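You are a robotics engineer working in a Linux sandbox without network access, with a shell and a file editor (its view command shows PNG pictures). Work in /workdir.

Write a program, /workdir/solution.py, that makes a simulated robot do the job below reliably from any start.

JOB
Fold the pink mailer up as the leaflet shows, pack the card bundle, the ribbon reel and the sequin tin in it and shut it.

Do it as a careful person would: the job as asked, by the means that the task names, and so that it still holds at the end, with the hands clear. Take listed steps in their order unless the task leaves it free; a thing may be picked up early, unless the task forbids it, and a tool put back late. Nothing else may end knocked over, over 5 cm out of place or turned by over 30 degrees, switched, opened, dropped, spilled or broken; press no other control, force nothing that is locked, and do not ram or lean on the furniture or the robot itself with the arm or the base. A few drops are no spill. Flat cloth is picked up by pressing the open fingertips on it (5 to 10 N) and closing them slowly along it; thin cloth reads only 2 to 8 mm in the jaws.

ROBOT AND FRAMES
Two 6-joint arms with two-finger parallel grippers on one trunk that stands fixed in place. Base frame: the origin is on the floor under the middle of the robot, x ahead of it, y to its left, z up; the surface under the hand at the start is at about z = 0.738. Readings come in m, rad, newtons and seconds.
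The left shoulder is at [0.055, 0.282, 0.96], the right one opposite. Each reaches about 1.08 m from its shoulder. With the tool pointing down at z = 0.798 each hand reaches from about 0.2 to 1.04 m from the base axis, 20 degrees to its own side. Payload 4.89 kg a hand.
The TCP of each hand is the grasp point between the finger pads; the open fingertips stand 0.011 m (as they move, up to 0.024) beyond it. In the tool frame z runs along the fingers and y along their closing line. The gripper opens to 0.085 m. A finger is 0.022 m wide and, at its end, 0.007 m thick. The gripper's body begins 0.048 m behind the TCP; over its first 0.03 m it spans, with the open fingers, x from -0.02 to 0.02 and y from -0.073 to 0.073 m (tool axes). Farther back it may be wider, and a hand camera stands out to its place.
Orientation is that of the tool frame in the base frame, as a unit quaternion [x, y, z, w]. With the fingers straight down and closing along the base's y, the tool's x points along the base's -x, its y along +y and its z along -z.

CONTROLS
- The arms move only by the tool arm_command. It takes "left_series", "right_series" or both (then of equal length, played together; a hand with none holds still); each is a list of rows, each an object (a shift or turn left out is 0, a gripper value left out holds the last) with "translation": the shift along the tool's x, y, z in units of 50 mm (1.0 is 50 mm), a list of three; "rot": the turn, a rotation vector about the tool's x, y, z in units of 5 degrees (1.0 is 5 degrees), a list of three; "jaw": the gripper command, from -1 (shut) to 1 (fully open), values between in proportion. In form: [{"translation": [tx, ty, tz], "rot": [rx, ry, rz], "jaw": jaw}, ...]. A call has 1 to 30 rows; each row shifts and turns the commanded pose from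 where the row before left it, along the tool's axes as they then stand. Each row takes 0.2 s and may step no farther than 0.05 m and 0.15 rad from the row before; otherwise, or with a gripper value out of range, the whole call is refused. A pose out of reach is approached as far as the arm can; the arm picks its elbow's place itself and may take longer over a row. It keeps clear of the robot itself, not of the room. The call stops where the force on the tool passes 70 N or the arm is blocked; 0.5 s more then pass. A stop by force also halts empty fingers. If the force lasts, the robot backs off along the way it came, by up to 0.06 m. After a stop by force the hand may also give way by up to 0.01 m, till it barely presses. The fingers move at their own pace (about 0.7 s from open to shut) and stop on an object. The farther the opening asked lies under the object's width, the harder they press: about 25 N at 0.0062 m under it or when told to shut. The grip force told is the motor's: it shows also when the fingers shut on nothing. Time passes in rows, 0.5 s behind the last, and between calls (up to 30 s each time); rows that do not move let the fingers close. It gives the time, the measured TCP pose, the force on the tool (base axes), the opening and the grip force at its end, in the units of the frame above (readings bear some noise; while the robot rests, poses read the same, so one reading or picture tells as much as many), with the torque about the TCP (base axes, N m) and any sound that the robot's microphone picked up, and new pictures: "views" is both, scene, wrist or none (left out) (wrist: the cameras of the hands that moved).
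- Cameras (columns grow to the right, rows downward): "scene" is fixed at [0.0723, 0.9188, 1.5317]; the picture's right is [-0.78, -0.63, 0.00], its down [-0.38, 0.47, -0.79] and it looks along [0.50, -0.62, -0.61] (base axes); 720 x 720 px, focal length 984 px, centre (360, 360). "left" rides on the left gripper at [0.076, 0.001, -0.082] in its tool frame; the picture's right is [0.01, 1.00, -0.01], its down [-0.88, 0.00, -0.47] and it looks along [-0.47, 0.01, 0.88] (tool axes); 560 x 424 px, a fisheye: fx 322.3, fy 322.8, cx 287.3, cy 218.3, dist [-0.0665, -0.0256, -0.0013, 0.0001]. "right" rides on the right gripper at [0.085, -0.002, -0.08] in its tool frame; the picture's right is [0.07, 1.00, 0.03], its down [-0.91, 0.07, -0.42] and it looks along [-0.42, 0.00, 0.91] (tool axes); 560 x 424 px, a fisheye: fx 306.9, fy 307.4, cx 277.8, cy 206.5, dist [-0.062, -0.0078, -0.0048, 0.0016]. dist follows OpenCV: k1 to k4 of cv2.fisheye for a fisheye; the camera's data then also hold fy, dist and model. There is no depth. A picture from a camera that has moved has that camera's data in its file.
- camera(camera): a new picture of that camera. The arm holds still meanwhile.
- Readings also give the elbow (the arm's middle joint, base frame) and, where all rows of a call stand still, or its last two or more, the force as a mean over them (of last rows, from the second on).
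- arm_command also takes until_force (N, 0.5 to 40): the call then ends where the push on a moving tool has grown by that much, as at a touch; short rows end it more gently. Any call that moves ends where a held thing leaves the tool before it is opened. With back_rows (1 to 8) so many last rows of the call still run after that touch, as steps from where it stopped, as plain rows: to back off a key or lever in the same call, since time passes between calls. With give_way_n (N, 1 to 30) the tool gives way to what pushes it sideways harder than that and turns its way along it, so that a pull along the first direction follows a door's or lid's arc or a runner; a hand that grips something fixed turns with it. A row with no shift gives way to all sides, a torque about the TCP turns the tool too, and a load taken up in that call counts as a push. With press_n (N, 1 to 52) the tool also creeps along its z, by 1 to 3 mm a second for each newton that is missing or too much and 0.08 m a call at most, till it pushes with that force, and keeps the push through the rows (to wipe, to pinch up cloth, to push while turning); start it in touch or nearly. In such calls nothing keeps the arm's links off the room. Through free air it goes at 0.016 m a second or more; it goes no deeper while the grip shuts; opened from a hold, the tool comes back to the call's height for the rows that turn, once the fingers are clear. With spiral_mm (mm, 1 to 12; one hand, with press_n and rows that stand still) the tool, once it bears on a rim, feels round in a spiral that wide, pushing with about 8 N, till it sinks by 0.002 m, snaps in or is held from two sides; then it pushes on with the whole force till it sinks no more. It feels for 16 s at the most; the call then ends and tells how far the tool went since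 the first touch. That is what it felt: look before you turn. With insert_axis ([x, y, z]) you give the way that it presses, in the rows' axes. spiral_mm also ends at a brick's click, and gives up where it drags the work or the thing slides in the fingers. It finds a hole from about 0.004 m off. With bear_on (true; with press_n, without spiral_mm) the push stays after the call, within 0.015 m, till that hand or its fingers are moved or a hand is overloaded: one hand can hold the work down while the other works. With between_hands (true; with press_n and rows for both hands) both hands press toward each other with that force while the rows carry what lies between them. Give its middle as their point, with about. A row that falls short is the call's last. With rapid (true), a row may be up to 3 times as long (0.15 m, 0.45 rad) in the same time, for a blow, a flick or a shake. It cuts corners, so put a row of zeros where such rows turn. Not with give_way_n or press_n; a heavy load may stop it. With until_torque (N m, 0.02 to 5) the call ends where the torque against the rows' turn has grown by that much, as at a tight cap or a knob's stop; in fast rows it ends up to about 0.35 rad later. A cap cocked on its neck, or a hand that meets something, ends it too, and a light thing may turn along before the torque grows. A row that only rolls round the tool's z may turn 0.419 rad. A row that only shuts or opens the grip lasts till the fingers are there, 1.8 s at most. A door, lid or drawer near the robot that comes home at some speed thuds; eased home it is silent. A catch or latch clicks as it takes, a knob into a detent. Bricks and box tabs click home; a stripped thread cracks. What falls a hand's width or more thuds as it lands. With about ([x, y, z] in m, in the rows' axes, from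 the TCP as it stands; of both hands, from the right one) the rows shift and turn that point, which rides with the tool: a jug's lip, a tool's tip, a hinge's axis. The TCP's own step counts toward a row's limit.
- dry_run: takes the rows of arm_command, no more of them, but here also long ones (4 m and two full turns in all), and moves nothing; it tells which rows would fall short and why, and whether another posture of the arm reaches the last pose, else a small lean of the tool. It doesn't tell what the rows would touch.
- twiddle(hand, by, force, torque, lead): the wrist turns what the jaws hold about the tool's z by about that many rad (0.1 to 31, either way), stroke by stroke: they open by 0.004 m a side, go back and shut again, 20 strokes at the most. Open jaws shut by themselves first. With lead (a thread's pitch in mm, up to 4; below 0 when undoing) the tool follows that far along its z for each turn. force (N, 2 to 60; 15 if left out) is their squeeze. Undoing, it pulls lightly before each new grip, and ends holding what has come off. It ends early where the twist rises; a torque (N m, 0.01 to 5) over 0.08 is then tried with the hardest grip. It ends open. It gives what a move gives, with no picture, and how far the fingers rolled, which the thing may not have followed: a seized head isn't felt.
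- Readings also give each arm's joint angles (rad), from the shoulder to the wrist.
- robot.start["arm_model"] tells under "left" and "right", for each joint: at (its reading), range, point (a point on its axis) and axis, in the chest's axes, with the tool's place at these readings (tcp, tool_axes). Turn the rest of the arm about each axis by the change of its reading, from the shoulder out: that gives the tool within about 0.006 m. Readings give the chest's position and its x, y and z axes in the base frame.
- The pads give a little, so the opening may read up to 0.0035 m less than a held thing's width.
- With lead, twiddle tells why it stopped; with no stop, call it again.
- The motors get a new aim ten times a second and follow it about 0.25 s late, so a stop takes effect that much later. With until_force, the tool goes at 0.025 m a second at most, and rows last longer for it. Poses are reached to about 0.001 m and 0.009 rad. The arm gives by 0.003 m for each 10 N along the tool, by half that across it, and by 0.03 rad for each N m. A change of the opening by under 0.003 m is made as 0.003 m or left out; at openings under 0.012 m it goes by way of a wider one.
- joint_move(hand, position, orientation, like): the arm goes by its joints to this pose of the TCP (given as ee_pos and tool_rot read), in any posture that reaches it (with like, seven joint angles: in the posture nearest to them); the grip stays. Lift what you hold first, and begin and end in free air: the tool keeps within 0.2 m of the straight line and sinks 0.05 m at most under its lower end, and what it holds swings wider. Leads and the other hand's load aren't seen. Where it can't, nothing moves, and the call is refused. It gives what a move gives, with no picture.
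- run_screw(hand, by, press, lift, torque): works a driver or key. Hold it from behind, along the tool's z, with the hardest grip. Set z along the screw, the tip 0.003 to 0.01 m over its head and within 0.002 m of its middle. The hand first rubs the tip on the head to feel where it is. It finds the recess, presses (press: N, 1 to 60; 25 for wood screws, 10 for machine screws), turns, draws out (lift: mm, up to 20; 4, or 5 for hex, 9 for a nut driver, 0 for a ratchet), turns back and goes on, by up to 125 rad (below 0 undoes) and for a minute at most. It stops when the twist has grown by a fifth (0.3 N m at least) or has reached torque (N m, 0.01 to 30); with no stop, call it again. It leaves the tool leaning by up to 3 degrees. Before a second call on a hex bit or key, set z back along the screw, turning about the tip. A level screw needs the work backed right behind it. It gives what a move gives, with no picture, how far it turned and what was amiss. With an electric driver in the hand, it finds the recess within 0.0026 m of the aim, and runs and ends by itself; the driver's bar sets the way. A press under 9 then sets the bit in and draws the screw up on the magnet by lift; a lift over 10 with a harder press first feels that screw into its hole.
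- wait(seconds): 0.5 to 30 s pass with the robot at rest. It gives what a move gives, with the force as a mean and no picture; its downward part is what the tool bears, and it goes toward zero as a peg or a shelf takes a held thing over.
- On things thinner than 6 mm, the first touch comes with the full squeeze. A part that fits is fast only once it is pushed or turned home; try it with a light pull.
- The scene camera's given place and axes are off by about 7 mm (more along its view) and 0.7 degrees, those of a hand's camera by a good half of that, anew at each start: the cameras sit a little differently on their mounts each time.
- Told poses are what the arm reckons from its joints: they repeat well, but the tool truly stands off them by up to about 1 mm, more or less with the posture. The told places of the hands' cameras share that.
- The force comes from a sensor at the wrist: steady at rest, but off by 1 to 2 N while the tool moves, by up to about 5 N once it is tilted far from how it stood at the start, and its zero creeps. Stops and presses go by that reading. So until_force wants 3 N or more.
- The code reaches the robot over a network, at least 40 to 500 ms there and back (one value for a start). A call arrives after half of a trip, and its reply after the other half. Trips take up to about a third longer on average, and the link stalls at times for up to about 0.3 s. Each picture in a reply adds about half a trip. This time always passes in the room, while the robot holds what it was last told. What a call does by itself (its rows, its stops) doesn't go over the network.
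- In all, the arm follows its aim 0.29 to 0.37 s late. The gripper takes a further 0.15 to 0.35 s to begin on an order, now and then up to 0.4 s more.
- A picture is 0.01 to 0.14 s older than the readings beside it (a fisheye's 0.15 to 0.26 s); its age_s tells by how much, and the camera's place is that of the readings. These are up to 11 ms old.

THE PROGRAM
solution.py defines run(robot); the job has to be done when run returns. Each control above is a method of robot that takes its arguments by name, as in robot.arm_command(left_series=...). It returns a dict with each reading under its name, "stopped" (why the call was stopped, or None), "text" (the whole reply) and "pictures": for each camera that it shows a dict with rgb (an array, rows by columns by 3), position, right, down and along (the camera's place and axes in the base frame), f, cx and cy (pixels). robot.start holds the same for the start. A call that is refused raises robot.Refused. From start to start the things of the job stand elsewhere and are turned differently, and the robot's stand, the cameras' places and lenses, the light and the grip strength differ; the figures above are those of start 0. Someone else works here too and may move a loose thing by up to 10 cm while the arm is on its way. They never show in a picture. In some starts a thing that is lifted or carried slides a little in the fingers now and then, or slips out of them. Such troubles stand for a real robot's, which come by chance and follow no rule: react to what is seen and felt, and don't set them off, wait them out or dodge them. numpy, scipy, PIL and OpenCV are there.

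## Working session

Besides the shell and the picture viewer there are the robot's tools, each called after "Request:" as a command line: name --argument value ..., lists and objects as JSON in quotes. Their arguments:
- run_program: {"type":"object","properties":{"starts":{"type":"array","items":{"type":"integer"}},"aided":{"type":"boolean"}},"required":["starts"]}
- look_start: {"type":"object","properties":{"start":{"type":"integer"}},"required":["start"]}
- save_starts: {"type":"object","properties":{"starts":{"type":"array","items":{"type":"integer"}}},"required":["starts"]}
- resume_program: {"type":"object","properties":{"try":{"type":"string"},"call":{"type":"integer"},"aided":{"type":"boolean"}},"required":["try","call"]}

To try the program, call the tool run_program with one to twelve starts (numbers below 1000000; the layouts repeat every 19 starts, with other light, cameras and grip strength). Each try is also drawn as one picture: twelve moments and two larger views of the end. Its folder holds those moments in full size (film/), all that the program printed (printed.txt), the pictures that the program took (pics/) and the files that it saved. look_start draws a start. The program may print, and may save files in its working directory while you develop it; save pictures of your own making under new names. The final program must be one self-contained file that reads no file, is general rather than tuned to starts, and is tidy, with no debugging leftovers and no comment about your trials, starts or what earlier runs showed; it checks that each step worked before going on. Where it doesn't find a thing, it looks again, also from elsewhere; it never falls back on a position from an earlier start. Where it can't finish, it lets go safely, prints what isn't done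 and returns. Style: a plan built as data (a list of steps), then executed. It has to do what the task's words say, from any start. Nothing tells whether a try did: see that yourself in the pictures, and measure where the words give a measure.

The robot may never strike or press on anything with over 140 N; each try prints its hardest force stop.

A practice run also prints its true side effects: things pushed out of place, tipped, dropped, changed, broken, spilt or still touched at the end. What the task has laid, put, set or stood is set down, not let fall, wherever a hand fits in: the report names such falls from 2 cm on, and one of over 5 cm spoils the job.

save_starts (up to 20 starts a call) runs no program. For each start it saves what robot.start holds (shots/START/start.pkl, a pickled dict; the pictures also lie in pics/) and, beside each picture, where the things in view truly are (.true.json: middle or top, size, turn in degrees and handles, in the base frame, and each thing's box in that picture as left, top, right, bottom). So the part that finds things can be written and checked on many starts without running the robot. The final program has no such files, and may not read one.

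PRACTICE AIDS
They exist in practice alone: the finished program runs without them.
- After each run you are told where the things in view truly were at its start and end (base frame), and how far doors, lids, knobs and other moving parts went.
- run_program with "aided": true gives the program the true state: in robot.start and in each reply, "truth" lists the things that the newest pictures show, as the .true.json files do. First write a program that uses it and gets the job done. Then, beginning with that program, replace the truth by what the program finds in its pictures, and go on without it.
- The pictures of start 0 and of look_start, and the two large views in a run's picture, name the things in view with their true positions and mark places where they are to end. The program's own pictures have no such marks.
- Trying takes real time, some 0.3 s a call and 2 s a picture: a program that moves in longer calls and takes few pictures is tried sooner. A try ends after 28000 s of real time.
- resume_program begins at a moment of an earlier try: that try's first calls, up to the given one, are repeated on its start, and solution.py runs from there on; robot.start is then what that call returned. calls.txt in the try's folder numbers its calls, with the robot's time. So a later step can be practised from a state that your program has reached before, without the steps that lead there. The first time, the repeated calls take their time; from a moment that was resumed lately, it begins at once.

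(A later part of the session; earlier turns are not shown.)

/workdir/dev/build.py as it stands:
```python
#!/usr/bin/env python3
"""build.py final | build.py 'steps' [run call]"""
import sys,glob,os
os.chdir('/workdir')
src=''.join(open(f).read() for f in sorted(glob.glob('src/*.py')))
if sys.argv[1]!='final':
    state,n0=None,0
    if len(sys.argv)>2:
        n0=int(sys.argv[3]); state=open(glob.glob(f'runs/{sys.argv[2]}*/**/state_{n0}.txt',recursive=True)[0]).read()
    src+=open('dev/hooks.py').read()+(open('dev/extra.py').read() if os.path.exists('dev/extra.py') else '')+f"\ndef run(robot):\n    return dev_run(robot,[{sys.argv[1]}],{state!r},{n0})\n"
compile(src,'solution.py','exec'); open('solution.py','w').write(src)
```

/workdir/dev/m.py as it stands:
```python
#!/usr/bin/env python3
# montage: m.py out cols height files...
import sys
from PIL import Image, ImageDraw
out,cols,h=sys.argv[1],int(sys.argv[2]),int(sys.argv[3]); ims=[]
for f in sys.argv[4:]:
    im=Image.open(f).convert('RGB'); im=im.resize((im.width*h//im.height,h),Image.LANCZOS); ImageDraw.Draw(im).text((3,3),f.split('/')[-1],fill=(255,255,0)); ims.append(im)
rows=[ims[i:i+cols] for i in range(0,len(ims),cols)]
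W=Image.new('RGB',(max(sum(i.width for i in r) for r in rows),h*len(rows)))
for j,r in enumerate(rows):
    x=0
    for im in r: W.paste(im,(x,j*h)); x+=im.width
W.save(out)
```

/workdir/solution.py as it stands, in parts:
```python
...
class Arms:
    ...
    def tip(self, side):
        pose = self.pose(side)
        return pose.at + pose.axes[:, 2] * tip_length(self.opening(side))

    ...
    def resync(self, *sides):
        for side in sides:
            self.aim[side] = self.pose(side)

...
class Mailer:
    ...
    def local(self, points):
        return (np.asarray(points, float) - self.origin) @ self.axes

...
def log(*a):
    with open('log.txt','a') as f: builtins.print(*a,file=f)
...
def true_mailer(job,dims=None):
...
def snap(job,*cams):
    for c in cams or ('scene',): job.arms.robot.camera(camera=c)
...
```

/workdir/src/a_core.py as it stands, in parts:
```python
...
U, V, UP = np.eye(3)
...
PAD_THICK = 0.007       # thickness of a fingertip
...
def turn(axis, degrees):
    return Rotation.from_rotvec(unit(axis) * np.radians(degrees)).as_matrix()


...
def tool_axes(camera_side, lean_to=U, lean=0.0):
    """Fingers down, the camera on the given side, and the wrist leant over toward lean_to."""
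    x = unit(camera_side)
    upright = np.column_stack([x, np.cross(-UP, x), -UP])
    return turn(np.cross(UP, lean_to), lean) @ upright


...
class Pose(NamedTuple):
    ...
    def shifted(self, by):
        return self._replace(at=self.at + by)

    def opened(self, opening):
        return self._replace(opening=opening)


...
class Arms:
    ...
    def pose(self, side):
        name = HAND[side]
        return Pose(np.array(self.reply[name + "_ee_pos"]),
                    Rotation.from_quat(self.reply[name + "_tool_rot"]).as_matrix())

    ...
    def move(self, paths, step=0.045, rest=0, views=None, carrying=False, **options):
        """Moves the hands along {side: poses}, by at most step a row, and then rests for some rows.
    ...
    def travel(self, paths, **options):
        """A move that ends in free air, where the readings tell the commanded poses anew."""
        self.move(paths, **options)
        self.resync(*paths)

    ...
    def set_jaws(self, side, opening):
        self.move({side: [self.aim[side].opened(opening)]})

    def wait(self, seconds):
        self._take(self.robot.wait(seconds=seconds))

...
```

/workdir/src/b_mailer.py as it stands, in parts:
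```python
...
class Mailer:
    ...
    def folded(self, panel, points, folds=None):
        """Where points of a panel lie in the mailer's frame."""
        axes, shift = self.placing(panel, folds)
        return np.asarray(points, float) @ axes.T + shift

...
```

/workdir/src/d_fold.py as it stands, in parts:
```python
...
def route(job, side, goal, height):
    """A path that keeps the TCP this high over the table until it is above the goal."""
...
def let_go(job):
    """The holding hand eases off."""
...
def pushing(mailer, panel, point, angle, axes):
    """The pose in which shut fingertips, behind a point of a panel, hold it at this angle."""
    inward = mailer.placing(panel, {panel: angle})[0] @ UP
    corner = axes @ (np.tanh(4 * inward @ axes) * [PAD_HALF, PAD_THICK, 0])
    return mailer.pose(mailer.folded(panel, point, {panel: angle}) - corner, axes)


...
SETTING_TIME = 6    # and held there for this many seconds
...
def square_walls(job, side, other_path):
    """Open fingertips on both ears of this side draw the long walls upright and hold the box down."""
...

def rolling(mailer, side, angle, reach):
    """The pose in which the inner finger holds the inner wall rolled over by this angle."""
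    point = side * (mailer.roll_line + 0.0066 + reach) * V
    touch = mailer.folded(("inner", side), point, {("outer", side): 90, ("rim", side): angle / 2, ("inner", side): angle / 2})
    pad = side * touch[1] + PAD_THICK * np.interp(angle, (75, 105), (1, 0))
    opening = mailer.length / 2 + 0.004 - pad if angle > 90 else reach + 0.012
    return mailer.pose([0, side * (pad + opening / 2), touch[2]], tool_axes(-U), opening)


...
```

```bash
cd /workdir && dev/l
```

```text
/workdir/runs/024_start0
== raise_side_wall (-1,) t=174 real=0 call=61 F=65 B=64 lid=3 Lfe=88 Lbe=88 Rfe=93 Rbe=86 Rw=30 |box(0,0,1) y0 t0
62 let_go:6 l e(-2,0,-20) o70.4;  LEFT-TOOL
63 let_go:6 l o73.1; 
64 pinch_front_:7 l o55.1; r; 
65 pinch_front_:9 l o2.7; F=75
66 raise_side_w:15 l o2.7; F=73 Lo=4 |box(1,-0,15) y0 t6
67 raise_side_w:16 r F(1,-2,0); 
68 raise_side_w:17 l o3.1; r F(0,-3,1); F=75 Lo=1 Rfe=108 Rbe=100 Ro=95 Rt=10 Ri=8 |box(1,-0,2) y0 t0
69 raise_side_w:19 l o3.1; r F(1,-3,0); 
70 raise_side_w:20 r; Rfe=93 Rbe=86 Ro=51 Rt=1 Ri=1
== true_mailer () t=194 real=30 call=70 F=75 B=64 lid=4 Lfe=88 Lbe=88 Rfe=93 Rbe=86 Ro=51 Rt=1 Ri=1 Rw=30 |box(1,-1,1) y0 t0
== raise_side_wall (1,) t=194 real=30 call=70 F=75 B=64 lid=4 Lfe=88 Lbe=88 Rfe=93 Rbe=86 Ro=51 Rt=1 Ri=1 Rw=30 |box(0,0,1) y0 t0
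71 let_go:5 l o40.1; 
72 let_go:6 l o40.1; 
73 raise_side_w:11 l; 
74 pinch_front_:7 l F(2,-1,1); r o54.7; 
75 pinch_front_:9 r o2.7; 
76 raise_side_w:15 r o2.7; F=72 |box(1,-0,14) y0 t6
77 raise_side_w:16 l F(2,0,1); 
78 raise_side_w:17 l F(2,2,0); r F(-1,-2,0) o3.1; F=74 Lfe=108 Lbe=100 Lo=95 Lt=10 Li=8 |box(1,-0,2) y0 t0
79 raise_side_w:19 l F(2,2,1); r o3.1; 
80 raise_side_w:20 l; Lfe=88 Lbe=88 Lo=51 Lt=1 Li=1
== true_mailer () t=217 real=66 call=80 F=74 B=64 lid=4 Lfe=88 Lbe=88 Lo=51 Lt=1 Li=1 Rfe=93 Rbe=86 Ro=50 Rt=1 Ri=1 Rw=30 |box(0,1,2) y0 t0
== roll_side_wall (1,) t=217 real=66 call=80 F=74 B=64 lid=4 Lfe=88 Lbe=88 Lo=51 Lt=1 Li=1 Rfe=93 Rbe=86 Ro=50 Rt=1 Ri=1 Rw=30 |box(0,0,1) y-0 t0
81 let_go:5 r o40.1; 
82 let_go:6 r o40.1; 
83 square_walls:6 l; r o85.3; 
84 square_walls:7 r F(-1,-1,6) e(1,1,-13) o87.0; F=78 B=68
85 square_walls:9 r F(-3,-0,11) e(0,1,-19) o73.4; F=92 B=83 Rw=16
86 square_walls:9 r F(-1,0,10) e(1,1,-18) o58.8; B=87 Rw=14
87 square_walls:9 r F(-2,-1,9) e(1,1,-18) o42.8; 
88 square_walls:9 r F(-2,-0,11) e(1,1,-19) o30.9; B=89 Rw=12
89 square_walls:10 r F(-3,0,17) e(1,2,-22) o31.6; B=91 Rbe=88 Rw=10
90 roll_side_wa:11 l; [r F(-2,-1,19) d(0,0,-3)] Lfe=89 Lbe=89 Lo=84 Lt=5 Li=4 Ro=48
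91 roll_side_wa:13 l o58.5; Lo=86 Lt=9 Li=8
92 roll_side_wa:13 l o58.8; Lt=28 Li=18 Lw=-2
93 roll_side_wa:13 l F(-1,1,2) o58.8; lid=-8 Lo=89 Lt=33 Li=48 Lw=-3
94 roll_side_wa:13 l F(1,-0,4) o52.7; Li=82 Lw=-2
95 roll_side_wa:13 l F(0,-2,3) o37.1; Lfe=92 Lbe=92 Li=109 LEFT-TOOL
96 roll_side_wa:13 l F(-1,-2,2) o37.1; 
97 roll_side_wa:13 l F(2,-2,-0) e(1,-2,2) o18.4; Lfe=90 Lbe=90 Lt=37 Li=129 LEFT-TOOL
98 roll_side_wa:13 l F(2,-5,4) o17.3; 
99 roll_side_wa:15 l F(2,1,3) o9.9; Lt=53 Li=125
100 roll_side_wa:16 l F(-0,-2,1) o30.9; Lt=46 Li=120
101 roll_side_wa:17 l o30.3; Lfe=88 Lbe=88 Lo=52 Lt=25 Li=73
== snap () t=277 real=143 call=101 F=92 B=92 lid=-8 Lfe=88 Lbe=88 Lo=52 Lt=25 Li=73 Lw=-2 Rfe=94 Rbe=89 Ro=48 Rt=1 Ri=1 Rw=10 |box(1,-0,1) y-0 t0
102 snap:1  taken
== true_mailer () t=277 real=143 call=102 F=92 B=92 lid=-8 Lfe=88 Lbe=88 Lo=52 Lt=25 Li=73 Lw=-2 Rfe=94 Rbe=89 Ro=48 Rt=1 Ri=1 Rw=10 |box(1,-0,1) y-0 t0
== roll_side_wall (-1,) t=277 real=143 call=102 F=92 B=92 lid=-8 Lfe=88 Lbe=88 Lo=52 Lt=25 Li=73 Lw=-2 Rfe=94 Rbe=89 Ro=48 Rt=1 Ri=1 Rw=10 |box(0,0,1) y-0 t0
103 let_go:6 r e(-1,-2,-11) o26.9; F=78 B=75 Rfe=92 Rbe=86 Rw=20 LEFT-TOOL
104 let_go:6 r o26.9; lid=-2
105 hold_down:5 l F(-1,-1,5) o50.3; r; Lo=46 Lt=28 Li=89
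106 hold_down:6 l F(-2,-3,19) o50.7; Lbe=91
107 hold_down:6 l F(-1,-3,19) o51.3; Lbe=94 Lo=47
108 hold_down:6 l F(-1,-4,20) o51.3; Lfe=91 Lbe=95
109 hold_down:6 l F(-1,-4,19) o51.3; Lfe=93 Lbe=98
110 roll_side_wa:11 [l F(-1,-4,19)] r; Rbe=88 Ro=85 Rt=3
111 roll_side_wa:13 r o58.5; B=77 Ro=89 Ri=3
112 roll_side_wa:13 r o58.5; F=79 Lfe=96 Lbe=100 Lo=49 Rfe=107 Rbe=104 Ro=93 Rt=18 Ri=14
113 roll_side_wa:13 r F(-2,-1,2) o58.8; Li=90 Rt=58
114 roll_side_wa:13 r F(-1,0,4) e(0,-0,2) o52.7; Rfe=103 Rbe=100 Rt=54 Ri=57
115 roll_side_wa:13 r F(-1,3,6) e(1,1,4) o38.8; Rfe=94 Rbe=94 Ro=91 Rt=45 Ri=95
116 roll_side_wa:13 r F(-1,14,9) e(-0,5,6) o27.2; B=78 Lo=47 Rfe=89 Rbe=89 Ro=89 Rt=44 Ri=111
117 roll_side_wa:15 r F(1,12,9) e(0,5,6) o22.1; F=80 Lbe=99 Rt=48 Ri=115
118 roll_side_wa:16 r e(0,5,6) o30.9; B=80 Lfe=97 Li=92 Ri=108
119 roll_side_wa:17 r o30.3; Rbe=86 Ro=53 Rt=30 Ri=64
== end t=310 real=186 call=119 F=82 B=81 lid=-2 Lfe=98 Lbe=100 Lo=48 Lt=28 Li=92 Lw=-2 Rfe=89 Rbe=86 Ro=53 Rt=30 Ri=64 Rw=20 |box(-0,-1,0) y-0 t0
```

```bash
cd /workdir && python3 - <<'E'
p='src/d_fold.py'; s=open(p).read()
a=s.index('def rolling')
s=s[:a]+'''def creasing(mailer, side, wall_angle, rim_angle, reach):
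    """The pose in which shut fingertips, this far beyond the rim, hold a side wall and its rim at these angles."""
    point = side * (mailer.roll_line + 0.0066 + reach) * V
    axes = turn(-V, 8) @ tool_axes(-U, side * V, np.interp(wall_angle + rim_angle, (100, 180), (42, 0)))
    return pushing(replace(mailer, folds={("outer", side): wall_angle}), ("rim", side), point, rim_angle, axes)


def rolling(mailer, side, angle, reach):
    """The pose in which the inner finger holds the inner wall down by this angle, the other one staying outside."""
    point = side * (mailer.roll_line + 0.0066 + reach) * V
    touch = mailer.folded(("inner", side), point, {("outer", side): 90, ("rim", side): 90, ("inner", side): angle})
    opening = mailer.length / 2 + 0.004 - side * touch[1]
    return mailer.pose(touch + side * V * opening / 2, tool_axes(-U, -U, 8), opening)


def roll_side_wall(job, side):
    arms, mailer = job.arms, job.mailer
    wall, reach = ("outer", side), 0.04
    far = mailer.height - 0.018
    lift = [creasing(mailer, side, angle, 0, far) for angle in (30, 50, 70, 86)]
    approach = route(job, side, lift[0], mailer.height + 0.1)
    if ("inner", -side) in mailer.folds:
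        let_go(job)
        grip = mailer.pose([0, -side * mailer.ear_line, mailer.height - 0.03], tool_axes(-U, -U, 8))
        arms.travel({side: approach, -side: route(job, -side, grip.opened(0.03), mailer.height + 0.05)})
        arms.move({-side: [grip]}, rest=3)
        job.holder = -side
    else:
        square_walls(job, -side, approach)
    arms.move({side: lift[1:] + [creasing(mailer, side, 86, 0, 0.014)]}, step=0.015)
    arms.move({side: [creasing(mailer, side, 92, angle, 0.014) for angle in (0, 25, 50, 75, 100)]}, step=0.005)
    arms.wait(SETTING_TIME / 2)
    for angles in ((10, 10, 10), (25, 40), (55, 70), (83,)):
        arms.move({side: [rolling(mailer, side, angle, reach) for angle in angles]}, step=0.006)
    grip = mailer.pose([0, side * mailer.ear_line, mailer.height - reach], tool_axes(-U, -U, 8))
    arms.move({side: [grip]}, rest=4)
    arms.move({side: [grip.shifted(-UP * 0.008)]}, step=0.002)
    arms.set_jaws(side, 0.03)
    arms.travel({side: [arms.aim[side].shifted(UP * (reach + 0.03))]})
    mailer.folds.update({wall: 90, ("rim", side): 90, ("inner", side): 90})
'''
open(p,'w').write(s)
E
dev/build.py '(roll_side_wall,1),(snap,),(true_mailer,),(roll_side_wall,-1),(let_go,)' 024 80
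```

```text
(no output)
```

Request:
resume_program --try "024_start0" --call 80 --aided true

```text
start 0: the program ran to its end; ended at 322 s after 40 calls; force stops 0; side effects: none; picture: runs/025_start0/film.png
truly, at the start (base frame, m): pink mailer middle [0.604, 0.19, 0.739], turned -88.0 degrees; card bundle middle [0.778, -0.031, 0.751], turned 53.0 degrees; pink mailer inside top [0.609, 0.19, 0.741], turned -88.0 degrees; ribbon reel middle [0.815, -0.127, 0.751], turned 34.0 degrees; sequin tin middle [0.805, -0.198, 0.752], turned -122.0 degrees; pink mailer left front ear middle [0.506, 0.313, 0.739], turned to -0.0 degrees (shut 90.0, open 0.0); pink mailer left outer wall middle [0.599, 0.323, 0.739], turned to 0.0 degrees (shut 90.0, open 0.0); pink mailer front wall middle [0.509, 0.186, 0.739], turned to 0.0 degrees (shut 90.0, open 0.0); pink mailer left wall top middle [0.598, 0.358, 0.739], turned to 0.0 degrees (shut 90.0, open 0.0); pink mailer left inner wall middle [0.597, 0.392, 0.739], turned to 0.0 degrees (shut 90.0, open 0.0); pink mailer left back ear middle [0.694, 0.32, 0.739], turned to 0.0 degrees (shut 90.0, open 0.0); pink mailer back wall middle [0.7, 0.193, 0.739], turned to -0.0 degrees (shut 90.0, open 0.0); pink mailer right front ear middle [0.514, 0.06, 0.739], turned to -0.0 degrees (shut 90.0, open 0.0); pink mailer right outer wall middle [0.609, 0.056, 0.739], turned to 0.0 degrees (shut 90.0, open 0.0); mug middle [0.685, -0.416, 0.789], turned -142.0 degrees; pink mailer left lid wing middle [0.789, 0.31, 0.739], turned to 0.0 degrees (shut 90.0, open 0.0)
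truly, at the end (base frame, m): pink mailer middle [0.613, 0.121, 0.739], turned -87.0 degrees; card bundle middle [0.778, -0.031, 0.751], turned 53.0 degrees; pink mailer inside top [0.617, 0.121, 0.741], turned -87.0 degrees; ribbon reel middle [0.815, -0.127, 0.751], turned 34.0 degrees; pink mailer left inner wall middle [0.605, 0.274, 0.805], turned to 40.4 degrees (shut 90.0, open 0.0); pink mailer left wall top middle [0.605, 0.279, 0.772], turned to 33.4 degrees (shut 90.0, open 0.0); pink mailer left outer wall middle [0.606, 0.25, 0.754], turned to 28.4 degrees (shut 90.0, open 0.0); pink mailer left front ear middle [0.564, 0.219, 0.775], turned to 84.8 degrees (shut 90.0, open 0.0); pink mailer left back ear middle [0.658, 0.231, 0.777], turned to 70.8 degrees (shut 90.0, open 0.0); pink mailer right front ear middle [0.574, 0.021, 0.775], turned to 91.7 degrees (shut 90.0, open 0.0); pink mailer front wall middle [0.541, 0.117, 0.769], turned to 76.4 degrees (shut 90.0, open 0.0); pink mailer right back ear middle [0.667, 0.023, 0.777], turned to 86.0 degrees (shut 90.0, open 0.0); pink mailer back wall middle [0.689, 0.124, 0.768], turned to 68.1 degrees (shut 90.0, open 0.0); pink mailer lid middle [0.724, 0.126, 0.855], turned to -0.9 degrees (shut 90.0, open 0.0); pink mailer right outer wall middle [0.619, -0.001, 0.763], turned to 50.3 degrees (shut 90.0, open 0.0); pink mailer right wall top middle [0.62, -0.023, 0.79], turned to 1.0 degrees (shut 90.0, open 0.0)
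truly, parts that move: pink mailer left front ear turns from 90 (shut) to 0 (open) degrees: -0 at the start, -0 to 107.7 on the way, 84.8 at the end; pink mailer left outer wall turns from 90 (shut) to 0 (open) degrees: 0 at the start, 0 to 94.7 on the way, 28.4 at the end; pink mailer front wall turns from 90 (shut) to 0 (open) degrees: 0 at the start, 0 to 92.1 on the way, 76.4 at the end; pink mailer left wall top turns from 90 (shut) to 0 (open) degrees: 0 at the start, 0 to 74.4 on the way, 33.4 at the end; pink mailer left inner wall turns from 90 (shut) to 0 (open) degrees: 0 at the start, 0 to 93.6 on the way, 40.4 at the end; pink mailer left back ear turns from 90 (shut) to 0 (open) degrees: 0 at the start, 0 to 100.4 on the way, 70.8 at the end; pink mailer back wall turns from 90 (shut) to 0 (open) degrees: -0 at the start, -0 to 92.1 on the way, 68.1 at the end; pink mailer right front ear turns from 90 (shut) to 0 (open) degrees: -0 at the start, -0 to 108.2 on the way, 91.7 at the end
```

```bash
cd /workdir && dev/l
```

```text
/workdir/runs/025_start0
== roll_side_wall (1,) t=217 real=0 call=80 F=74 B=64 lid=4 Lfe=88 Lbe=88 Lo=51 Lt=1 Li=1 Rfe=93 Rbe=86 Ro=50 Rt=1 Ri=1 Rw=30 |box(0,0,1) y-0 t0
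81 let_go:5 r o40.1; 
82 let_go:6 r o40.1; 
83 square_walls:6 l F(3,-0,1); r o85.3; 
84 square_walls:7 r F(-1,-1,6) e(1,1,-14) o87.0; F=77 B=68
85 square_walls:9 r F(-2,0,9) e(1,1,-20) o73.1; F=92 B=83 Rw=15
86 square_walls:9 r F(-2,0,11) e(0,1,-17) o58.5; B=86 Rw=16
87 square_walls:9 r F(-1,-0,4) e(2,1,-16) o38.4; F=90 lid=0 LEFT-TOOL
88 square_walls:9 r F(-1,1,8) e(1,0,-17) o42.5; 
89 square_walls:9 r F(-2,-1,11) e(1,1,-19) o30.9; F=92 B=88 lid=-2 Rw=13
90 square_walls:10 r F(-2,-1,17) e(1,1,-23) o31.6; B=91 lid=-7 Rbe=88 Rw=10
91 roll_side_wa:14 l F(2,1,2); [r F(-2,0,20) d(0,-0,-2)] Lfe=89 Lbe=89 Lo=84 Lt=3 Rw=8
92 roll_side_wa:15 l F(1,4,12) e(0,1,6); Lo=90 Lt=67 Li=27 Lw=-2 Rw=10 |box(3,-1,0) y-1 t0
93 roll_side_wa:16 l F(1,3,8) e(0,1,4); r F(-2,-0,21) e(1,-1,-2) o32.6; Li=30
94 roll_side_wa:18 l F(-0,-2,6) e(0,-0,2) o52.4; Lt=71
95 roll_side_wa:18 l F(0,-5,8) e(1,-1,3) o49.0; Li=58
96 roll_side_wa:18 l F(2,-7,9) e(1,-2,4) o38.8; Lt=73 Li=84
97 roll_side_wa:18 l F(1,-4,7) e(0,-2,3) o39.4; Li=92
98 roll_side_wa:20 l F(2,-4,7) e(0,-2,3) o40.1; Li=94
99 roll_side_wa:21 l F(0,-6,18) e(1,-2,8) o50.3; Lo=88 Lt=74 Li=86
100 roll_side_wa:22 l F(0,1,4) e(0,-2,9) o49.6; 
101 roll_side_wa:23 l e(-0,1,-2) o33.3; Lo=58 Lt=46 Li=56 LEFT-TOOL
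102 roll_side_wa:23 l o29.9; Lo=52 Lt=43 Li=52
== snap () t=286 real=104 call=102 F=91 B=92 lid=-8 Lfe=88 Lbe=88 Lo=52 Lt=43 Li=52 Lw=-2 Rfe=93 Rbe=89 Ro=49 Rt=1 Ri=1 Rw=10 |box(3,-0,0) y-1 t0
103 snap:1  taken
== true_mailer () t=286 real=105 call=103 F=91 B=91 lid=-8 Lfe=88 Lbe=88 Lo=52 Lt=43 Li=52 Lw=-2 Rfe=93 Rbe=89 Ro=49 Rt=1 Ri=1 Rw=10 |box(3,-0,0) y-1 t0
== roll_side_wall (-1,) t=286 real=105 call=103 F=91 B=91 lid=-8 Lfe=88 Lbe=88 Lo=52 Lt=43 Li=52 Lw=-2 Rfe=93 Rbe=89 Ro=49 Rt=1 Ri=1 Rw=10 |box(0,0,1) y-0 t0
104 let_go:6 r e(-2,-1,-11) o25.5; F=78 B=75 Rbe=86 Rw=20 LEFT-TOOL
105 let_go:6 r o28.9; lid=-1
106 roll_side_wa:9 l F(1,-2,-0) e(-0,-0,3) o29.9; r; B=77 Lfe=85 Lbe=69 Lo=21 Lt=61 Li=55 |box(24,-39,17) y11 t9
107 roll_side_wa:10 l e(-1,-0,-2) o7.1; B=72 Lo=16 Lt=33 Li=39 Ro=47 |box(31,-67,1) y11 t0
108 roll_side_wa:14 r; Ro=80 Rt=3 |box(40,-65,1) y14 t0
109 roll_side_wa:15 r; B=68 Lbe=71 Ro=50 Rt=1 |box(-0,-70,1) y-0 t0
110 roll_side_wa:16 l e(-1,-0,-2) o2.7; r; 
111 roll_side_wa:18 r o50.3; 
112 roll_side_wa:18 r o42.5; 
113 roll_side_wa:18 r o25.5; 
114 roll_side_wa:18 r o16.3; 
115 roll_side_wa:20 r; 
116 roll_side_wa:21 r; 
117 roll_side_wa:22 r o29.9; 
118 roll_side_wa:23 r o29.9; 
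== let_go () t=319 real=162 call=118 F=76 B=68 Lfe=85 Lbe=71 Lo=16 Lt=33 Li=40 Lw=-1 Rfe=92 Rbe=86 Ro=50 Ri=1 Rw=20 |box(-0,-70,1) y-0 t0
119 let_go:5 l e(-1,-0,-2) o40.1; Lo=25
120 let_go:6 l e(-0,0,-2) o40.1; Lo=28 |box(0,-68,1) y-0 t0
== end t=322 real=167 call=120 F=76 B=68 Lfe=85 Lbe=71 Lo=28 Lt=33 Li=40 Lw=-1 Rfe=92 Rbe=86 Ro=50 Ri=1 Rw=20 |box(0,-68,1) y-0 t0
```

```bash
cd /workdir && ls runs/025_start0/film; sed -n '92,101p' runs/025_start0/calls.txt; cat > dev/extra.py <<'E'

def xp(job):
    snap(job,'scene','left','right')
    T=job.arms.robot.T
    true_mailer(job)
    for k in ('left outer wall','left wall top','left inner wall','left front ear','left back ear','front wall'):
        if k in T: log(k,{a:b for a,b in T[k].items() if a in('size','now','foot_top_z')},np.round(job.mailer.local(T[k]['pivot'])*1000),np.round(job.mailer.local(T[k]['centre'])*1000))
    log(np.round(job.mailer.local(job.arms.tip(1))*1000),job.mailer)
E
dev/build.py '(xp,)' 024 80; sed -i 's/,80)$/,98)/' solution.py
```

```text
00_171s.png
01_180s.png
02_192s.png
03_204s.png
04_217s.png
05_233s.png
06_264s.png
07_283s.png
08_287s.png
09_303s.png
10_319s.png
11_322s.png
92 260.6 s arm_command
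93 264.2 s wait
94 266.5 s arm_command
95 268.7 s arm_command
96 270.4 s arm_command
97 271.4 s arm_command
98 274.1 s arm_command
99 276.7 s arm_command
100 283.5 s arm_command
101 284.6 s arm_command
```

Request:
resume_program --try "025_start0" --call 98 --aided true

```text
start 0: the program ran to its end; ended at 275 s after 3 calls; force stops 0; side effects: hm mailer left inner is still touched; hm mailer right front ear is still touched; hm mailer right dust is still touched; hm mailer right back ear is still touched; hm mailer left roll is still touched; picture: runs/026_start0/film.png
truly, at the start (base frame, m): pink mailer middle [0.604, 0.19, 0.739], turned -88.0 degrees; card bundle middle [0.778, -0.031, 0.751], turned 53.0 degrees; pink mailer inside top [0.609, 0.19, 0.741], turned -88.0 degrees; ribbon reel middle [0.815, -0.127, 0.751], turned 34.0 degrees; sequin tin middle [0.805, -0.198, 0.752], turned -122.0 degrees; pink mailer left front ear middle [0.506, 0.313, 0.739], turned to -0.0 degrees (shut 90.0, open 0.0); pink mailer left outer wall middle [0.599, 0.323, 0.739], turned to 0.0 degrees (shut 90.0, open 0.0); pink mailer front wall middle [0.509, 0.186, 0.739], turned to 0.0 degrees (shut 90.0, open 0.0); pink mailer left wall top middle [0.598, 0.358, 0.739], turned to 0.0 degrees (shut 90.0, open 0.0); pink mailer left inner wall middle [0.597, 0.392, 0.739], turned to 0.0 degrees (shut 90.0, open 0.0); pink mailer left back ear middle [0.694, 0.32, 0.739], turned to 0.0 degrees (shut 90.0, open 0.0); pink mailer back wall middle [0.7, 0.193, 0.739], turned to -0.0 degrees (shut 90.0, open 0.0); pink mailer right front ear middle [0.514, 0.06, 0.739], turned to -0.0 degrees (shut 90.0, open 0.0); pink mailer right outer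 wall middle [0.609, 0.056, 0.739], turned to 0.0 degrees (shut 90.0, open 0.0); mug middle [0.685, -0.416, 0.789], turned -142.0 degrees; pink mailer left lid wing middle [0.789, 0.31, 0.739], turned to 0.0 degrees (shut 90.0, open 0.0)
truly, at the end (base frame, m): pink mailer middle [0.609, 0.188, 0.739], turned -86.0 degrees; card bundle middle [0.778, -0.031, 0.751], turned 53.0 degrees; pink mailer inside top [0.613, 0.189, 0.741], turned -86.0 degrees; ribbon reel middle [0.815, -0.127, 0.751], turned 34.0 degrees; pink mailer left wall top middle [0.602, 0.288, 0.803], turned to 73.8 degrees (shut 90.0, open 0.0); pink mailer left inner wall middle [0.603, 0.277, 0.774], turned to 93.6 degrees (shut 90.0, open 0.0); pink mailer left outer wall middle [0.602, 0.29, 0.771], turned to 89.0 degrees (shut 90.0, open 0.0); pink mailer left front ear middle [0.568, 0.285, 0.768], turned to 89.5 degrees (shut 90.0, open 0.0); pink mailer right outer wall middle [0.616, 0.066, 0.763], turned to 49.2 degrees (shut 90.0, open 0.0); pink mailer right front ear middle [0.58, 0.089, 0.768], turned to 93.0 degrees (shut 90.0, open 0.0); pink mailer right back ear middle [0.65, 0.092, 0.768], turned to 89.3 degrees (shut 90.0, open 0.0); pink mailer right wall top middle [0.617, 0.043, 0.789], turned to 1.3 degrees (shut 90.0, open 0.0); pink mailer right inner wall middle [0.619, 0.022, 0.816], turned to 1.3 degrees (shut 90.0, open 0.0); pink mailer right lid wing middle [0.68, 0.079, 0.864], turned to 10.1 degrees (shut 90.0, open 0.0); pink mailer left lid wing middle [0.671, 0.306, 0.864], turned to -1.5 degrees (shut 90.0, open 0.0); pink mailer front wall middle [0.545, 0.184, 0.77], turned to 91.3 degrees (shut 90.0, open 0.0)
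truly, parts that move: pink mailer left front ear turns from 90 (shut) to 0 (open) degrees: -0 at the start, -0 to 89.9 on the way, 89.5 at the end; pink mailer left outer wall turns from 90 (shut) to 0 (open) degrees: 0 at the start, 0 to 90.4 on the way, 89 at the end; pink mailer front wall turns from 90 (shut) to 0 (open) degrees: 0 at the start, 0 to 92.1 on the way, 91.3 at the end; pink mailer left wall top turns from 90 (shut) to 0 (open) degrees: 0 at the start, 0 to 73.8 on the way, 73.8 at the end; pink mailer left inner wall turns from 90 (shut) to 0 (open) degrees: 0 at the start, 0 to 93.6 on the way, 93.6 at the end; pink mailer left back ear turns from 90 (shut) to 0 (open) degrees: 0 at the start, 0 to 89.9 on the way, 89.5 at the end; pink mailer back wall turns from 90 (shut) to 0 (open) degrees: -0 at the start, -0 to 92.1 on the way, 91.3 at the end; pink mailer right front ear turns from 90 (shut) to 0 (open) degrees: -0 at the start, -0 to 93.1 on the way, 93 at the end
```

```bash
cd /workdir && dev/l; d=$(ls -d runs/* | tail -1); ls $d/pics; python3 dev/m.py /tmp/a.png 3 424 $(ls $d/pics/*.png | tail -3)
```

```text
/workdir/runs/026_start0
== xp () t=274 real=0 call=98 F=91 B=64 lid=4 Lfe=90 Lbe=90 Lo=89 Lt=74 Li=94 Lw=-2 Rfe=93 Rbe=89 Ro=49 Rt=1 Ri=1 Rw=10 |box(3,-1,0) y-0 t0
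99 snap:1 B=91 taken
100 snap:1  taken
101 snap:1  taken
left outer wall {'now': 89.0} [ -0. 102.   1.] [ -0. 102.  33.]
left wall top {'now': 73.8} [ -0. 103.  64.] [ -0. 100.  65.]
left inner wall {'now': 93.6} [ 0. 97. 66.] [-0. 89. 36.]
left front ear {'now': 89.5} [-63.  99.  33.] [-34. 100.  30.]
left back ear {'now': 89.5} [64. 98. 33.] [35. 99. 30.]
front wall {'now': 91.3} [-64.   0.   1.] [-64.   0.  32.]
[-3. 98. 28.] Mailer(origin=array([0.609 , 0.188 , 0.7377]), yaw=3.8320921603703653, length=0.203, width=0.128, height=np.float64(0.06253224967708329), folds={('back', 0): 69, ('front', 0): 72, ('back ear', 1): 85, ('front ear', 1): 85, ('back ear', -1): 88, ('front ear', -1): 88, ('outer', -1): 55, ('outer', 1): 55})
== end t=274 real=4 call=101 F=91 B=91 lid=4 Lfe=90 Lbe=90 Lo=89 Lt=74 Li=94 Lw=-2 Rfe=93 Rbe=89 Ro=49 Rt=1 Ri=1 Rw=10 |box(0,0,1) y0 t0
141_scene.json
141_scene.png
142_left.json
142_left.png
143_right.json
143_right.png
```

View /tmp/a.png

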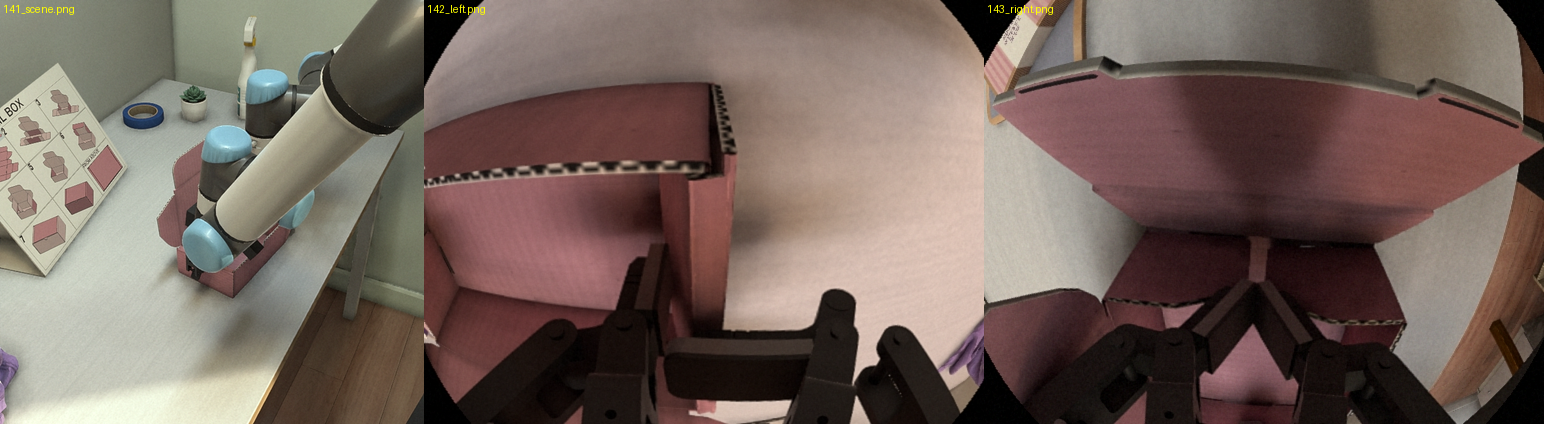

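```bash
cd /workdir && rm dev/extra.py
python3 - <<'E'
p='src/d_fold.py'; s=open(p).read()
a=s.index('def rolling'); b=s.index('def roll_side_wall')
s=s[:a]+'''def rolling(mailer, side, angle, reach):
    """The pose in which the inner finger holds the inner wall rolled over by this angle; the other stays outside."""
    point = side * (mailer.roll_line + 0.0066 + reach) * V
    rim = min(angle, 80)
    touch = mailer.folded(("inner", side), point, {("outer", side): 90, ("rim", side): rim, ("inner", side): angle - rim})
    touch += side * V * PAD_THICK * np.interp(angle, (75, 105), (1, 0))
    opening = mailer.length / 2 + np.interp(angle, (130, 170), (0.01, 0.005)) - side * touch[1] if angle > 90 else reach + 0.016
    return mailer.pose(touch + side * V * opening / 2, tool_axes(-U, -U, 8), opening)


'''+s[b:]
s=s.replace('''    for angles in ((10, 10, 10), (25, 40), (55, 70), (83,)):
''','''    arms.move({side: [creasing(mailer, side, 88, 60, 0.025), creasing(mailer, side, 80, 30, reach)]}, step=0.01)
    for angles in ((20, 20, 20), (40, 60, 80), (100, 115, 130), (145, 160, 172)):
''').replace('("outer", side), 0.04\n','("outer", side), 0.044\n')
s=s.replace('''    arms.move({side: [grip.shifted(-UP * 0.008)]}, step=0.002)
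''','''    for depth in (3,6,9): arms.move({side: [grip.shifted(-UP * 0.001*depth)]}, step=0.002)
    let_go(job)
    for depth in (12,15): arms.move({side: [grip.shifted(-UP * 0.001*depth)]}, step=0.002)
    arms.move({side: [grip.shifted(-UP * 0.006)]}, step=0.002)
''')
open(p,'w').write(s)
E
dev/build.py '(roll_side_wall,1),(snap,)' 024 80
```

```text
(no output)
```

Request:
resume_program --try "024_start0" --call 80 --aided true

```text
start 0: the program ran to its end; ended at 323 s after 40 calls; force stops 0; side effects: none; picture: runs/027_start0/film.png
truly, at the start (base frame, m): pink mailer middle [0.604, 0.19, 0.739], turned -88.0 degrees; card bundle middle [0.778, -0.031, 0.751], turned 53.0 degrees; pink mailer inside top [0.609, 0.19, 0.741], turned -88.0 degrees; ribbon reel middle [0.815, -0.127, 0.751], turned 34.0 degrees; sequin tin middle [0.805, -0.198, 0.752], turned -122.0 degrees; pink mailer left front ear middle [0.506, 0.313, 0.739], turned to -0.0 degrees (shut 90.0, open 0.0); pink mailer left outer wall middle [0.599, 0.323, 0.739], turned to 0.0 degrees (shut 90.0, open 0.0); pink mailer front wall middle [0.509, 0.186, 0.739], turned to 0.0 degrees (shut 90.0, open 0.0); pink mailer left wall top middle [0.598, 0.358, 0.739], turned to 0.0 degrees (shut 90.0, open 0.0); pink mailer left inner wall middle [0.597, 0.392, 0.739], turned to 0.0 degrees (shut 90.0, open 0.0); pink mailer left back ear middle [0.694, 0.32, 0.739], turned to 0.0 degrees (shut 90.0, open 0.0); pink mailer back wall middle [0.7, 0.193, 0.739], turned to -0.0 degrees (shut 90.0, open 0.0); pink mailer right front ear middle [0.514, 0.06, 0.739], turned to -0.0 degrees (shut 90.0, open 0.0); pink mailer right outer wall middle [0.609, 0.056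, 0.739], turned to 0.0 degrees (shut 90.0, open 0.0); mug middle [0.685, -0.416, 0.789], turned -142.0 degrees; pink mailer left lid wing middle [0.789, 0.31, 0.739], turned to 0.0 degrees (shut 90.0, open 0.0)
truly, at the end (base frame, m): pink mailer middle [0.607, 0.168, 0.739], turned -87.0 degrees; card bundle middle [0.778, -0.031, 0.751], turned 53.0 degrees; pink mailer inside top [0.611, 0.168, 0.741], turned -87.0 degrees; ribbon reel middle [0.815, -0.127, 0.751], turned 34.0 degrees; pink mailer left inner wall middle [0.601, 0.297, 0.819], turned to 14.4 degrees (shut 90.0, open 0.0); pink mailer left wall top middle [0.6, 0.312, 0.788], turned to 56.5 degrees (shut 90.0, open 0.0); pink mailer right back ear middle [0.656, 0.069, 0.775], turned to 86.1 degrees (shut 90.0, open 0.0); pink mailer left front ear middle [0.559, 0.269, 0.774], turned to 81.0 degrees (shut 90.0, open 0.0); pink mailer right front ear middle [0.568, 0.069, 0.775], turned to 93.1 degrees (shut 90.0, open 0.0); pink mailer left outer wall middle [0.601, 0.291, 0.762], turned to 46.7 degrees (shut 90.0, open 0.0); pink mailer right wall top middle [0.613, 0.022, 0.789], turned to 1.2 degrees (shut 90.0, open 0.0); pink mailer left back ear middle [0.647, 0.273, 0.775], turned to 81.0 degrees (shut 90.0, open 0.0); pink mailer right outer wall middle [0.612, 0.045, 0.763], turned to 48.6 degrees (shut 90.0, open 0.0); pink mailer right lid wing middle [0.701, 0.06, 0.862], turned to 20.6 degrees (shut 90.0, open 0.0); pink mailer right inner wall middle [0.614, 0.001, 0.815], turned to 1.3 degrees (shut 90.0, open 0.0); pink mailer left lid wing middle [0.699, 0.286, 0.86], turned to -1.4 degrees (shut 90.0, open 0.0)
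truly, parts that move: pink mailer left front ear turns from 90 (shut) to 0 (open) degrees: -0 at the start, -0 to 89.8 on the way, 81 at the end; pink mailer left outer wall turns from 90 (shut) to 0 (open) degrees: 0 at the start, 0 to 90.3 on the way, 46.7 at the end; pink mailer front wall turns from 90 (shut) to 0 (open) degrees: 0 at the start, 0 to 92.1 on the way, 92.1 at the end; pink mailer left wall top turns from 90 (shut) to 0 (open) degrees: 0 at the start, 0 to 99.8 on the way, 56.5 at the end; pink mailer left inner wall turns from 90 (shut) to 0 (open) degrees: 0 at the start, 0 to 30.8 on the way, 14.4 at the end; pink mailer left back ear turns from 90 (shut) to 0 (open) degrees: 0 at the start, 0 to 89.8 on the way, 81 at the end; pink mailer back wall turns from 90 (shut) to 0 (open) degrees: -0 at the start, -0 to 92.1 on the way, 75.1 at the end; pink mailer right front ear turns from 90 (shut) to 0 (open) degrees: -0 at the start, -0 to 101.8 on the way, 93.1 at the end
```

```bash
cd /workdir && dev/l
```

```text
/workdir/runs/027_start0
== roll_side_wall (1,) t=217 real=0 call=80 F=74 B=64 lid=4 Lfe=88 Lbe=88 Lo=51 Lt=1 Li=1 Rfe=93 Rbe=86 Ro=50 Rt=1 Ri=1 Rw=30 |box(0,0,1) y-0 t0
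81 let_go:5 r o40.1; 
82 let_go:6 r o40.1; 
83 square_walls:6 l F(3,-0,1); r o85.3; 
84 square_walls:7 r F(-1,0,6) e(0,1,-14) o87.0; F=77 B=68
85 square_walls:9 r F(-2,-0,10) e(1,1,-20) o73.4; F=92 B=83 Rw=14
86 square_walls:9 r F(-2,0,11) e(1,1,-18) o58.5; B=86 Rw=17
87 square_walls:9 r F(-1,-0,9) e(1,1,-19) o42.8; B=88 lid=-2 Rw=12
88 square_walls:9 r F(-2,0,9) e(1,1,-20) o30.3; Rbe=88
89 square_walls:10 r F(-3,0,16) e(1,1,-22) o31.3; B=91 lid=-6 Rw=10
90 roll_side_wa:14 l F(2,1,1); [r F(-2,-0,18) d(1,0,-3)] Lfe=89 Lbe=89 Lo=84 Lt=3 Li=3
91 roll_side_wa:15 l F(1,3,11) e(1,1,5); lid=-8 Lo=90 Lt=67 Li=30 Lw=-2 |box(2,-0,0) y-0 t0
92 roll_side_wa:16 l F(1,2,8) e(1,2,4); r F(-2,0,19) e(1,0,-3) o34.0; Lt=69 Rbe=89
93 roll_side_wa:17 l F(2,-0,0); Lo=65 Lt=42 Li=16
94 roll_side_wa:19 l o59.8; [r F(0,1,22)] Lo=51 Lt=38 Li=14
95 roll_side_wa:19 l F(1,1,3) o60.5; Lo=60 Lt=57 Li=19
96 roll_side_wa:19 l F(0,0,7) o57.1; [r F(-3,-0,20) d(0,0,-1)] Lo=57 Lt=92 Rfe=101 Rbe=97 Ro=49 Rw=15 |box(2,-8,0) y-0 t0
97 roll_side_wa:19 l F(1,-1,7) e(1,-0,2) o55.1; Lo=45 Lt=94 Li=23
98 roll_side_wa:21 l F(2,-1,9) e(1,0,2) o55.1; Lo=43
99 roll_side_wa:22 l F(2,-1,9) e(1,0,3) o56.4; 
100 roll_side_wa:22 l F(2,-1,11) e(1,0,3) o57.5; 
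101 roll_side_wa:22 l F(4,-4,13) e(1,-0,4) o58.5; 
102 let_go:6 r e(-0,-1,-15) o28.6; lid=-1 Lfe=88 Lo=41 Lt=96 Rfe=93 Rbe=86 Rw=20 LEFT-TOOL
103 let_go:6 r o28.6; 
104 roll_side_wa:24 l F(-1,-0,5) e(2,1,6) o58.5; Lfe=84 Lbe=86 Lo=39 |box(2,-10,0) y-0 t0 LEFT-TOOL
105 roll_side_wa:24 l F(-1,0,4) e(2,1,6) o58.1; Li=21 LEFT-TOOL
106 roll_side_wa:24 l F(-0,1,4) e(2,1,6) o58.1; Lbe=83 Lo=37 Lt=98 |box(2,-12,0) y-1 t0 LEFT-TOOL
107 roll_side_wa:24 l F(-1,1,5) e(2,0,5) o58.1;  LEFT-TOOL
108 roll_side_wa:24 l F(-1,0,5) e(2,1,5) o58.5; Lfe=83 LEFT-TOOL
109 roll_side_wa:24 l F(-0,1,5) e(1,0,4) o58.5; Lo=35 |box(1,-14,0) y-1 t0 LEFT-TOOL
110 roll_side_wa:24 l F(-1,1,4) e(1,0,4) o58.5;  LEFT-TOOL
111 roll_side_wa:24 l F(-1,1,4) e(1,0,4) o58.1; Lfe=81 Lbe=81 Lo=34 |box(1,-16,0) y-1 t0 LEFT-TOOL
112 roll_side_wa:24 l F(-1,1,4) e(1,1,4) o57.5;  LEFT-TOOL
113 roll_side_wa:24 l F(-0,1,4) e(1,0,4) o57.1; Lo=31 |box(-0,-19,0) y-1 t0 LEFT-TOOL
114 roll_side_wa:24 l F(2,2,10) e(1,-0,3) o58.1; Lt=99
115 roll_side_wa:24 l F(2,1,17) e(1,0,5) o58.1; Lfe=79 Lbe=79
116 roll_side_wa:25 l F(-1,1,4) o56.1; Lo=29 |box(-1,-21,0) y-1 t0 LEFT-TOOL
117 roll_side_wa:25 l F(0,2,4) o56.4; 
118 roll_side_wa:26 l F(-1,1,3) e(0,-1,2) o56.1; 
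119 roll_side_wa:27 l o29.9; Lfe=81 Lbe=81 Lo=47 Lt=56 Li=14
== snap () t=322 real=142 call=119 F=92 B=92 Lfe=81 Lbe=81 Lo=47 Lt=56 Li=14 Lw=-1 Rfe=93 Rbe=86 Ro=49 Rt=1 Ri=1 Rw=21 |box(-1,-21,0) y-1 t0
120 snap:1 B=75 taken
== end t=322 real=143 call=120 F=92 B=75 Lfe=81 Lbe=81 Lo=47 Lt=56 Li=14 Lw=-1 Rfe=93 Rbe=86 Ro=49 Rt=1 Ri=1 Rw=21 |box(-1,-21,0) y-1 t0
```

```bash
cd /workdir && cat > dev/extra.py <<'E'

def xp(job):
    arms=job.arms; T=arms.robot.T; arms.resync(1,-1); true_mailer(job)
    snap(job,'scene')
    def st(): log([T[k]['now'] for k in ('left outer wall','left wall top','left inner wall','front wall','back wall')],np.round(job.mailer.local(job.arms.tip(1))*1000,1),np.round(job.mailer.local(T['left inner wall']['pivot'])*1000))
    st()
    arms.move({1:[arms.aim[1].shifted(-UP*.003)]}); st()
    for k in range(5):
        arms.move({-1:[arms.aim[-1].shifted(UP*.003)]}); st()
E
dev/build.py '(xp,)' 024 80; sed -i 's/,80)$/,92)/' solution.py
```

```text
(no output)
```

Request:
resume_program --try "027_start0" --call 92 --aided true

```text
start 0: the program ran to its end; ended at 274 s after 7 calls; force stops 0; side effects: hm mailer right front ear is still touched; hm mailer right back ear is still touched; hm mailer left inner is still touched; picture: runs/028_start0/film.png
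truly, at the start (base frame, m): pink mailer middle [0.604, 0.19, 0.739], turned -88.0 degrees; card bundle middle [0.778, -0.031, 0.751], turned 53.0 degrees; pink mailer inside top [0.609, 0.19, 0.741], turned -88.0 degrees; ribbon reel middle [0.815, -0.127, 0.751], turned 34.0 degrees; sequin tin middle [0.805, -0.198, 0.752], turned -122.0 degrees; pink mailer left front ear middle [0.506, 0.313, 0.739], turned to -0.0 degrees (shut 90.0, open 0.0); pink mailer left outer wall middle [0.599, 0.323, 0.739], turned to 0.0 degrees (shut 90.0, open 0.0); pink mailer front wall middle [0.509, 0.186, 0.739], turned to 0.0 degrees (shut 90.0, open 0.0); pink mailer left wall top middle [0.598, 0.358, 0.739], turned to 0.0 degrees (shut 90.0, open 0.0); pink mailer left inner wall middle [0.597, 0.392, 0.739], turned to 0.0 degrees (shut 90.0, open 0.0); pink mailer left back ear middle [0.694, 0.32, 0.739], turned to 0.0 degrees (shut 90.0, open 0.0); pink mailer back wall middle [0.7, 0.193, 0.739], turned to -0.0 degrees (shut 90.0, open 0.0); pink mailer right front ear middle [0.514, 0.06, 0.739], turned to -0.0 degrees (shut 90.0, open 0.0); pink mailer right outer wall middle [0.609, 0.056, 0.739], turned to 0.0 degrees (shut 90.0, open 0.0); mug middle [0.685, -0.416, 0.789], turned -142.0 degrees; pink mailer left lid wing middle [0.789, 0.31, 0.739], turned to 0.0 degrees (shut 90.0, open 0.0)
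truly, at the end (base frame, m): pink mailer middle [0.608, 0.189, 0.739], turned -86.0 degrees; card bundle middle [0.778, -0.031, 0.751], turned 53.0 degrees; pink mailer inside top [0.613, 0.189, 0.741], turned -86.0 degrees; pink mailer left wall top middle [0.602, 0.287, 0.802], turned to 78.7 degrees (shut 90.0, open 0.0); pink mailer left inner wall middle [0.604, 0.256, 0.79], turned to 35.9 degrees (shut 90.0, open 0.0); pink mailer right wall top middle [0.618, 0.044, 0.789], turned to 1.3 degrees (shut 90.0, open 0.0); pink mailer right outer wall middle [0.616, 0.066, 0.763], turned to 49.2 degrees (shut 90.0, open 0.0); pink mailer right front ear middle [0.578, 0.089, 0.771], turned to 92.0 degrees (shut 90.0, open 0.0); pink mailer right back ear middle [0.652, 0.092, 0.77], turned to 87.9 degrees (shut 90.0, open 0.0); pink mailer left outer wall middle [0.602, 0.29, 0.771], turned to 89.7 degrees (shut 90.0, open 0.0); pink mailer left front ear middle [0.565, 0.285, 0.771], turned to 89.6 degrees (shut 90.0, open 0.0); pink mailer left back ear middle [0.639, 0.289, 0.77], turned to 89.6 degrees (shut 90.0, open 0.0); pink mailer right inner wall middle [0.619, 0.023, 0.816], turned to 1.3 degrees (shut 90.0, open 0.0); pink mailer right lid wing middle [0.68, 0.081, 0.865], turned to 20.5 degrees (shut 90.0, open 0.0); pink mailer left lid wing middle [0.673, 0.307, 0.864], turned to -1.5 degrees (shut 90.0, open 0.0); pink mailer back wall middle [0.674, 0.193, 0.771], turned to 87.3 degrees (shut 90.0, open 0.0)
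truly, parts that move: pink mailer left front ear turns from 90 (shut) to 0 (open) degrees: -0 at the start, -0 to 89.8 on the way, 89.6 at the end; pink mailer left outer wall turns from 90 (shut) to 0 (open) degrees: 0 at the start, 0 to 90.3 on the way, 89.7 at the end; pink mailer front wall turns from 90 (shut) to 0 (open) degrees: 0 at the start, 0 to 92.1 on the way, 86.9 at the end; pink mailer left wall top turns from 90 (shut) to 0 (open) degrees: 0 at the start, 0 to 78.7 on the way, 78.7 at the end; pink mailer left inner wall turns from 90 (shut) to 0 (open) degrees: 0 at the start, 0 to 41.1 on the way, 35.9 at the end; pink mailer left back ear turns from 90 (shut) to 0 (open) degrees: 0 at the start, 0 to 89.8 on the way, 89.6 at the end; pink mailer back wall turns from 90 (shut) to 0 (open) degrees: -0 at the start, -0 to 92.1 on the way, 87.3 at the end; pink mailer right front ear turns from 90 (shut) to 0 (open) degrees: -0 at the start, -0 to 93.3 on the way, 92 at the end
```

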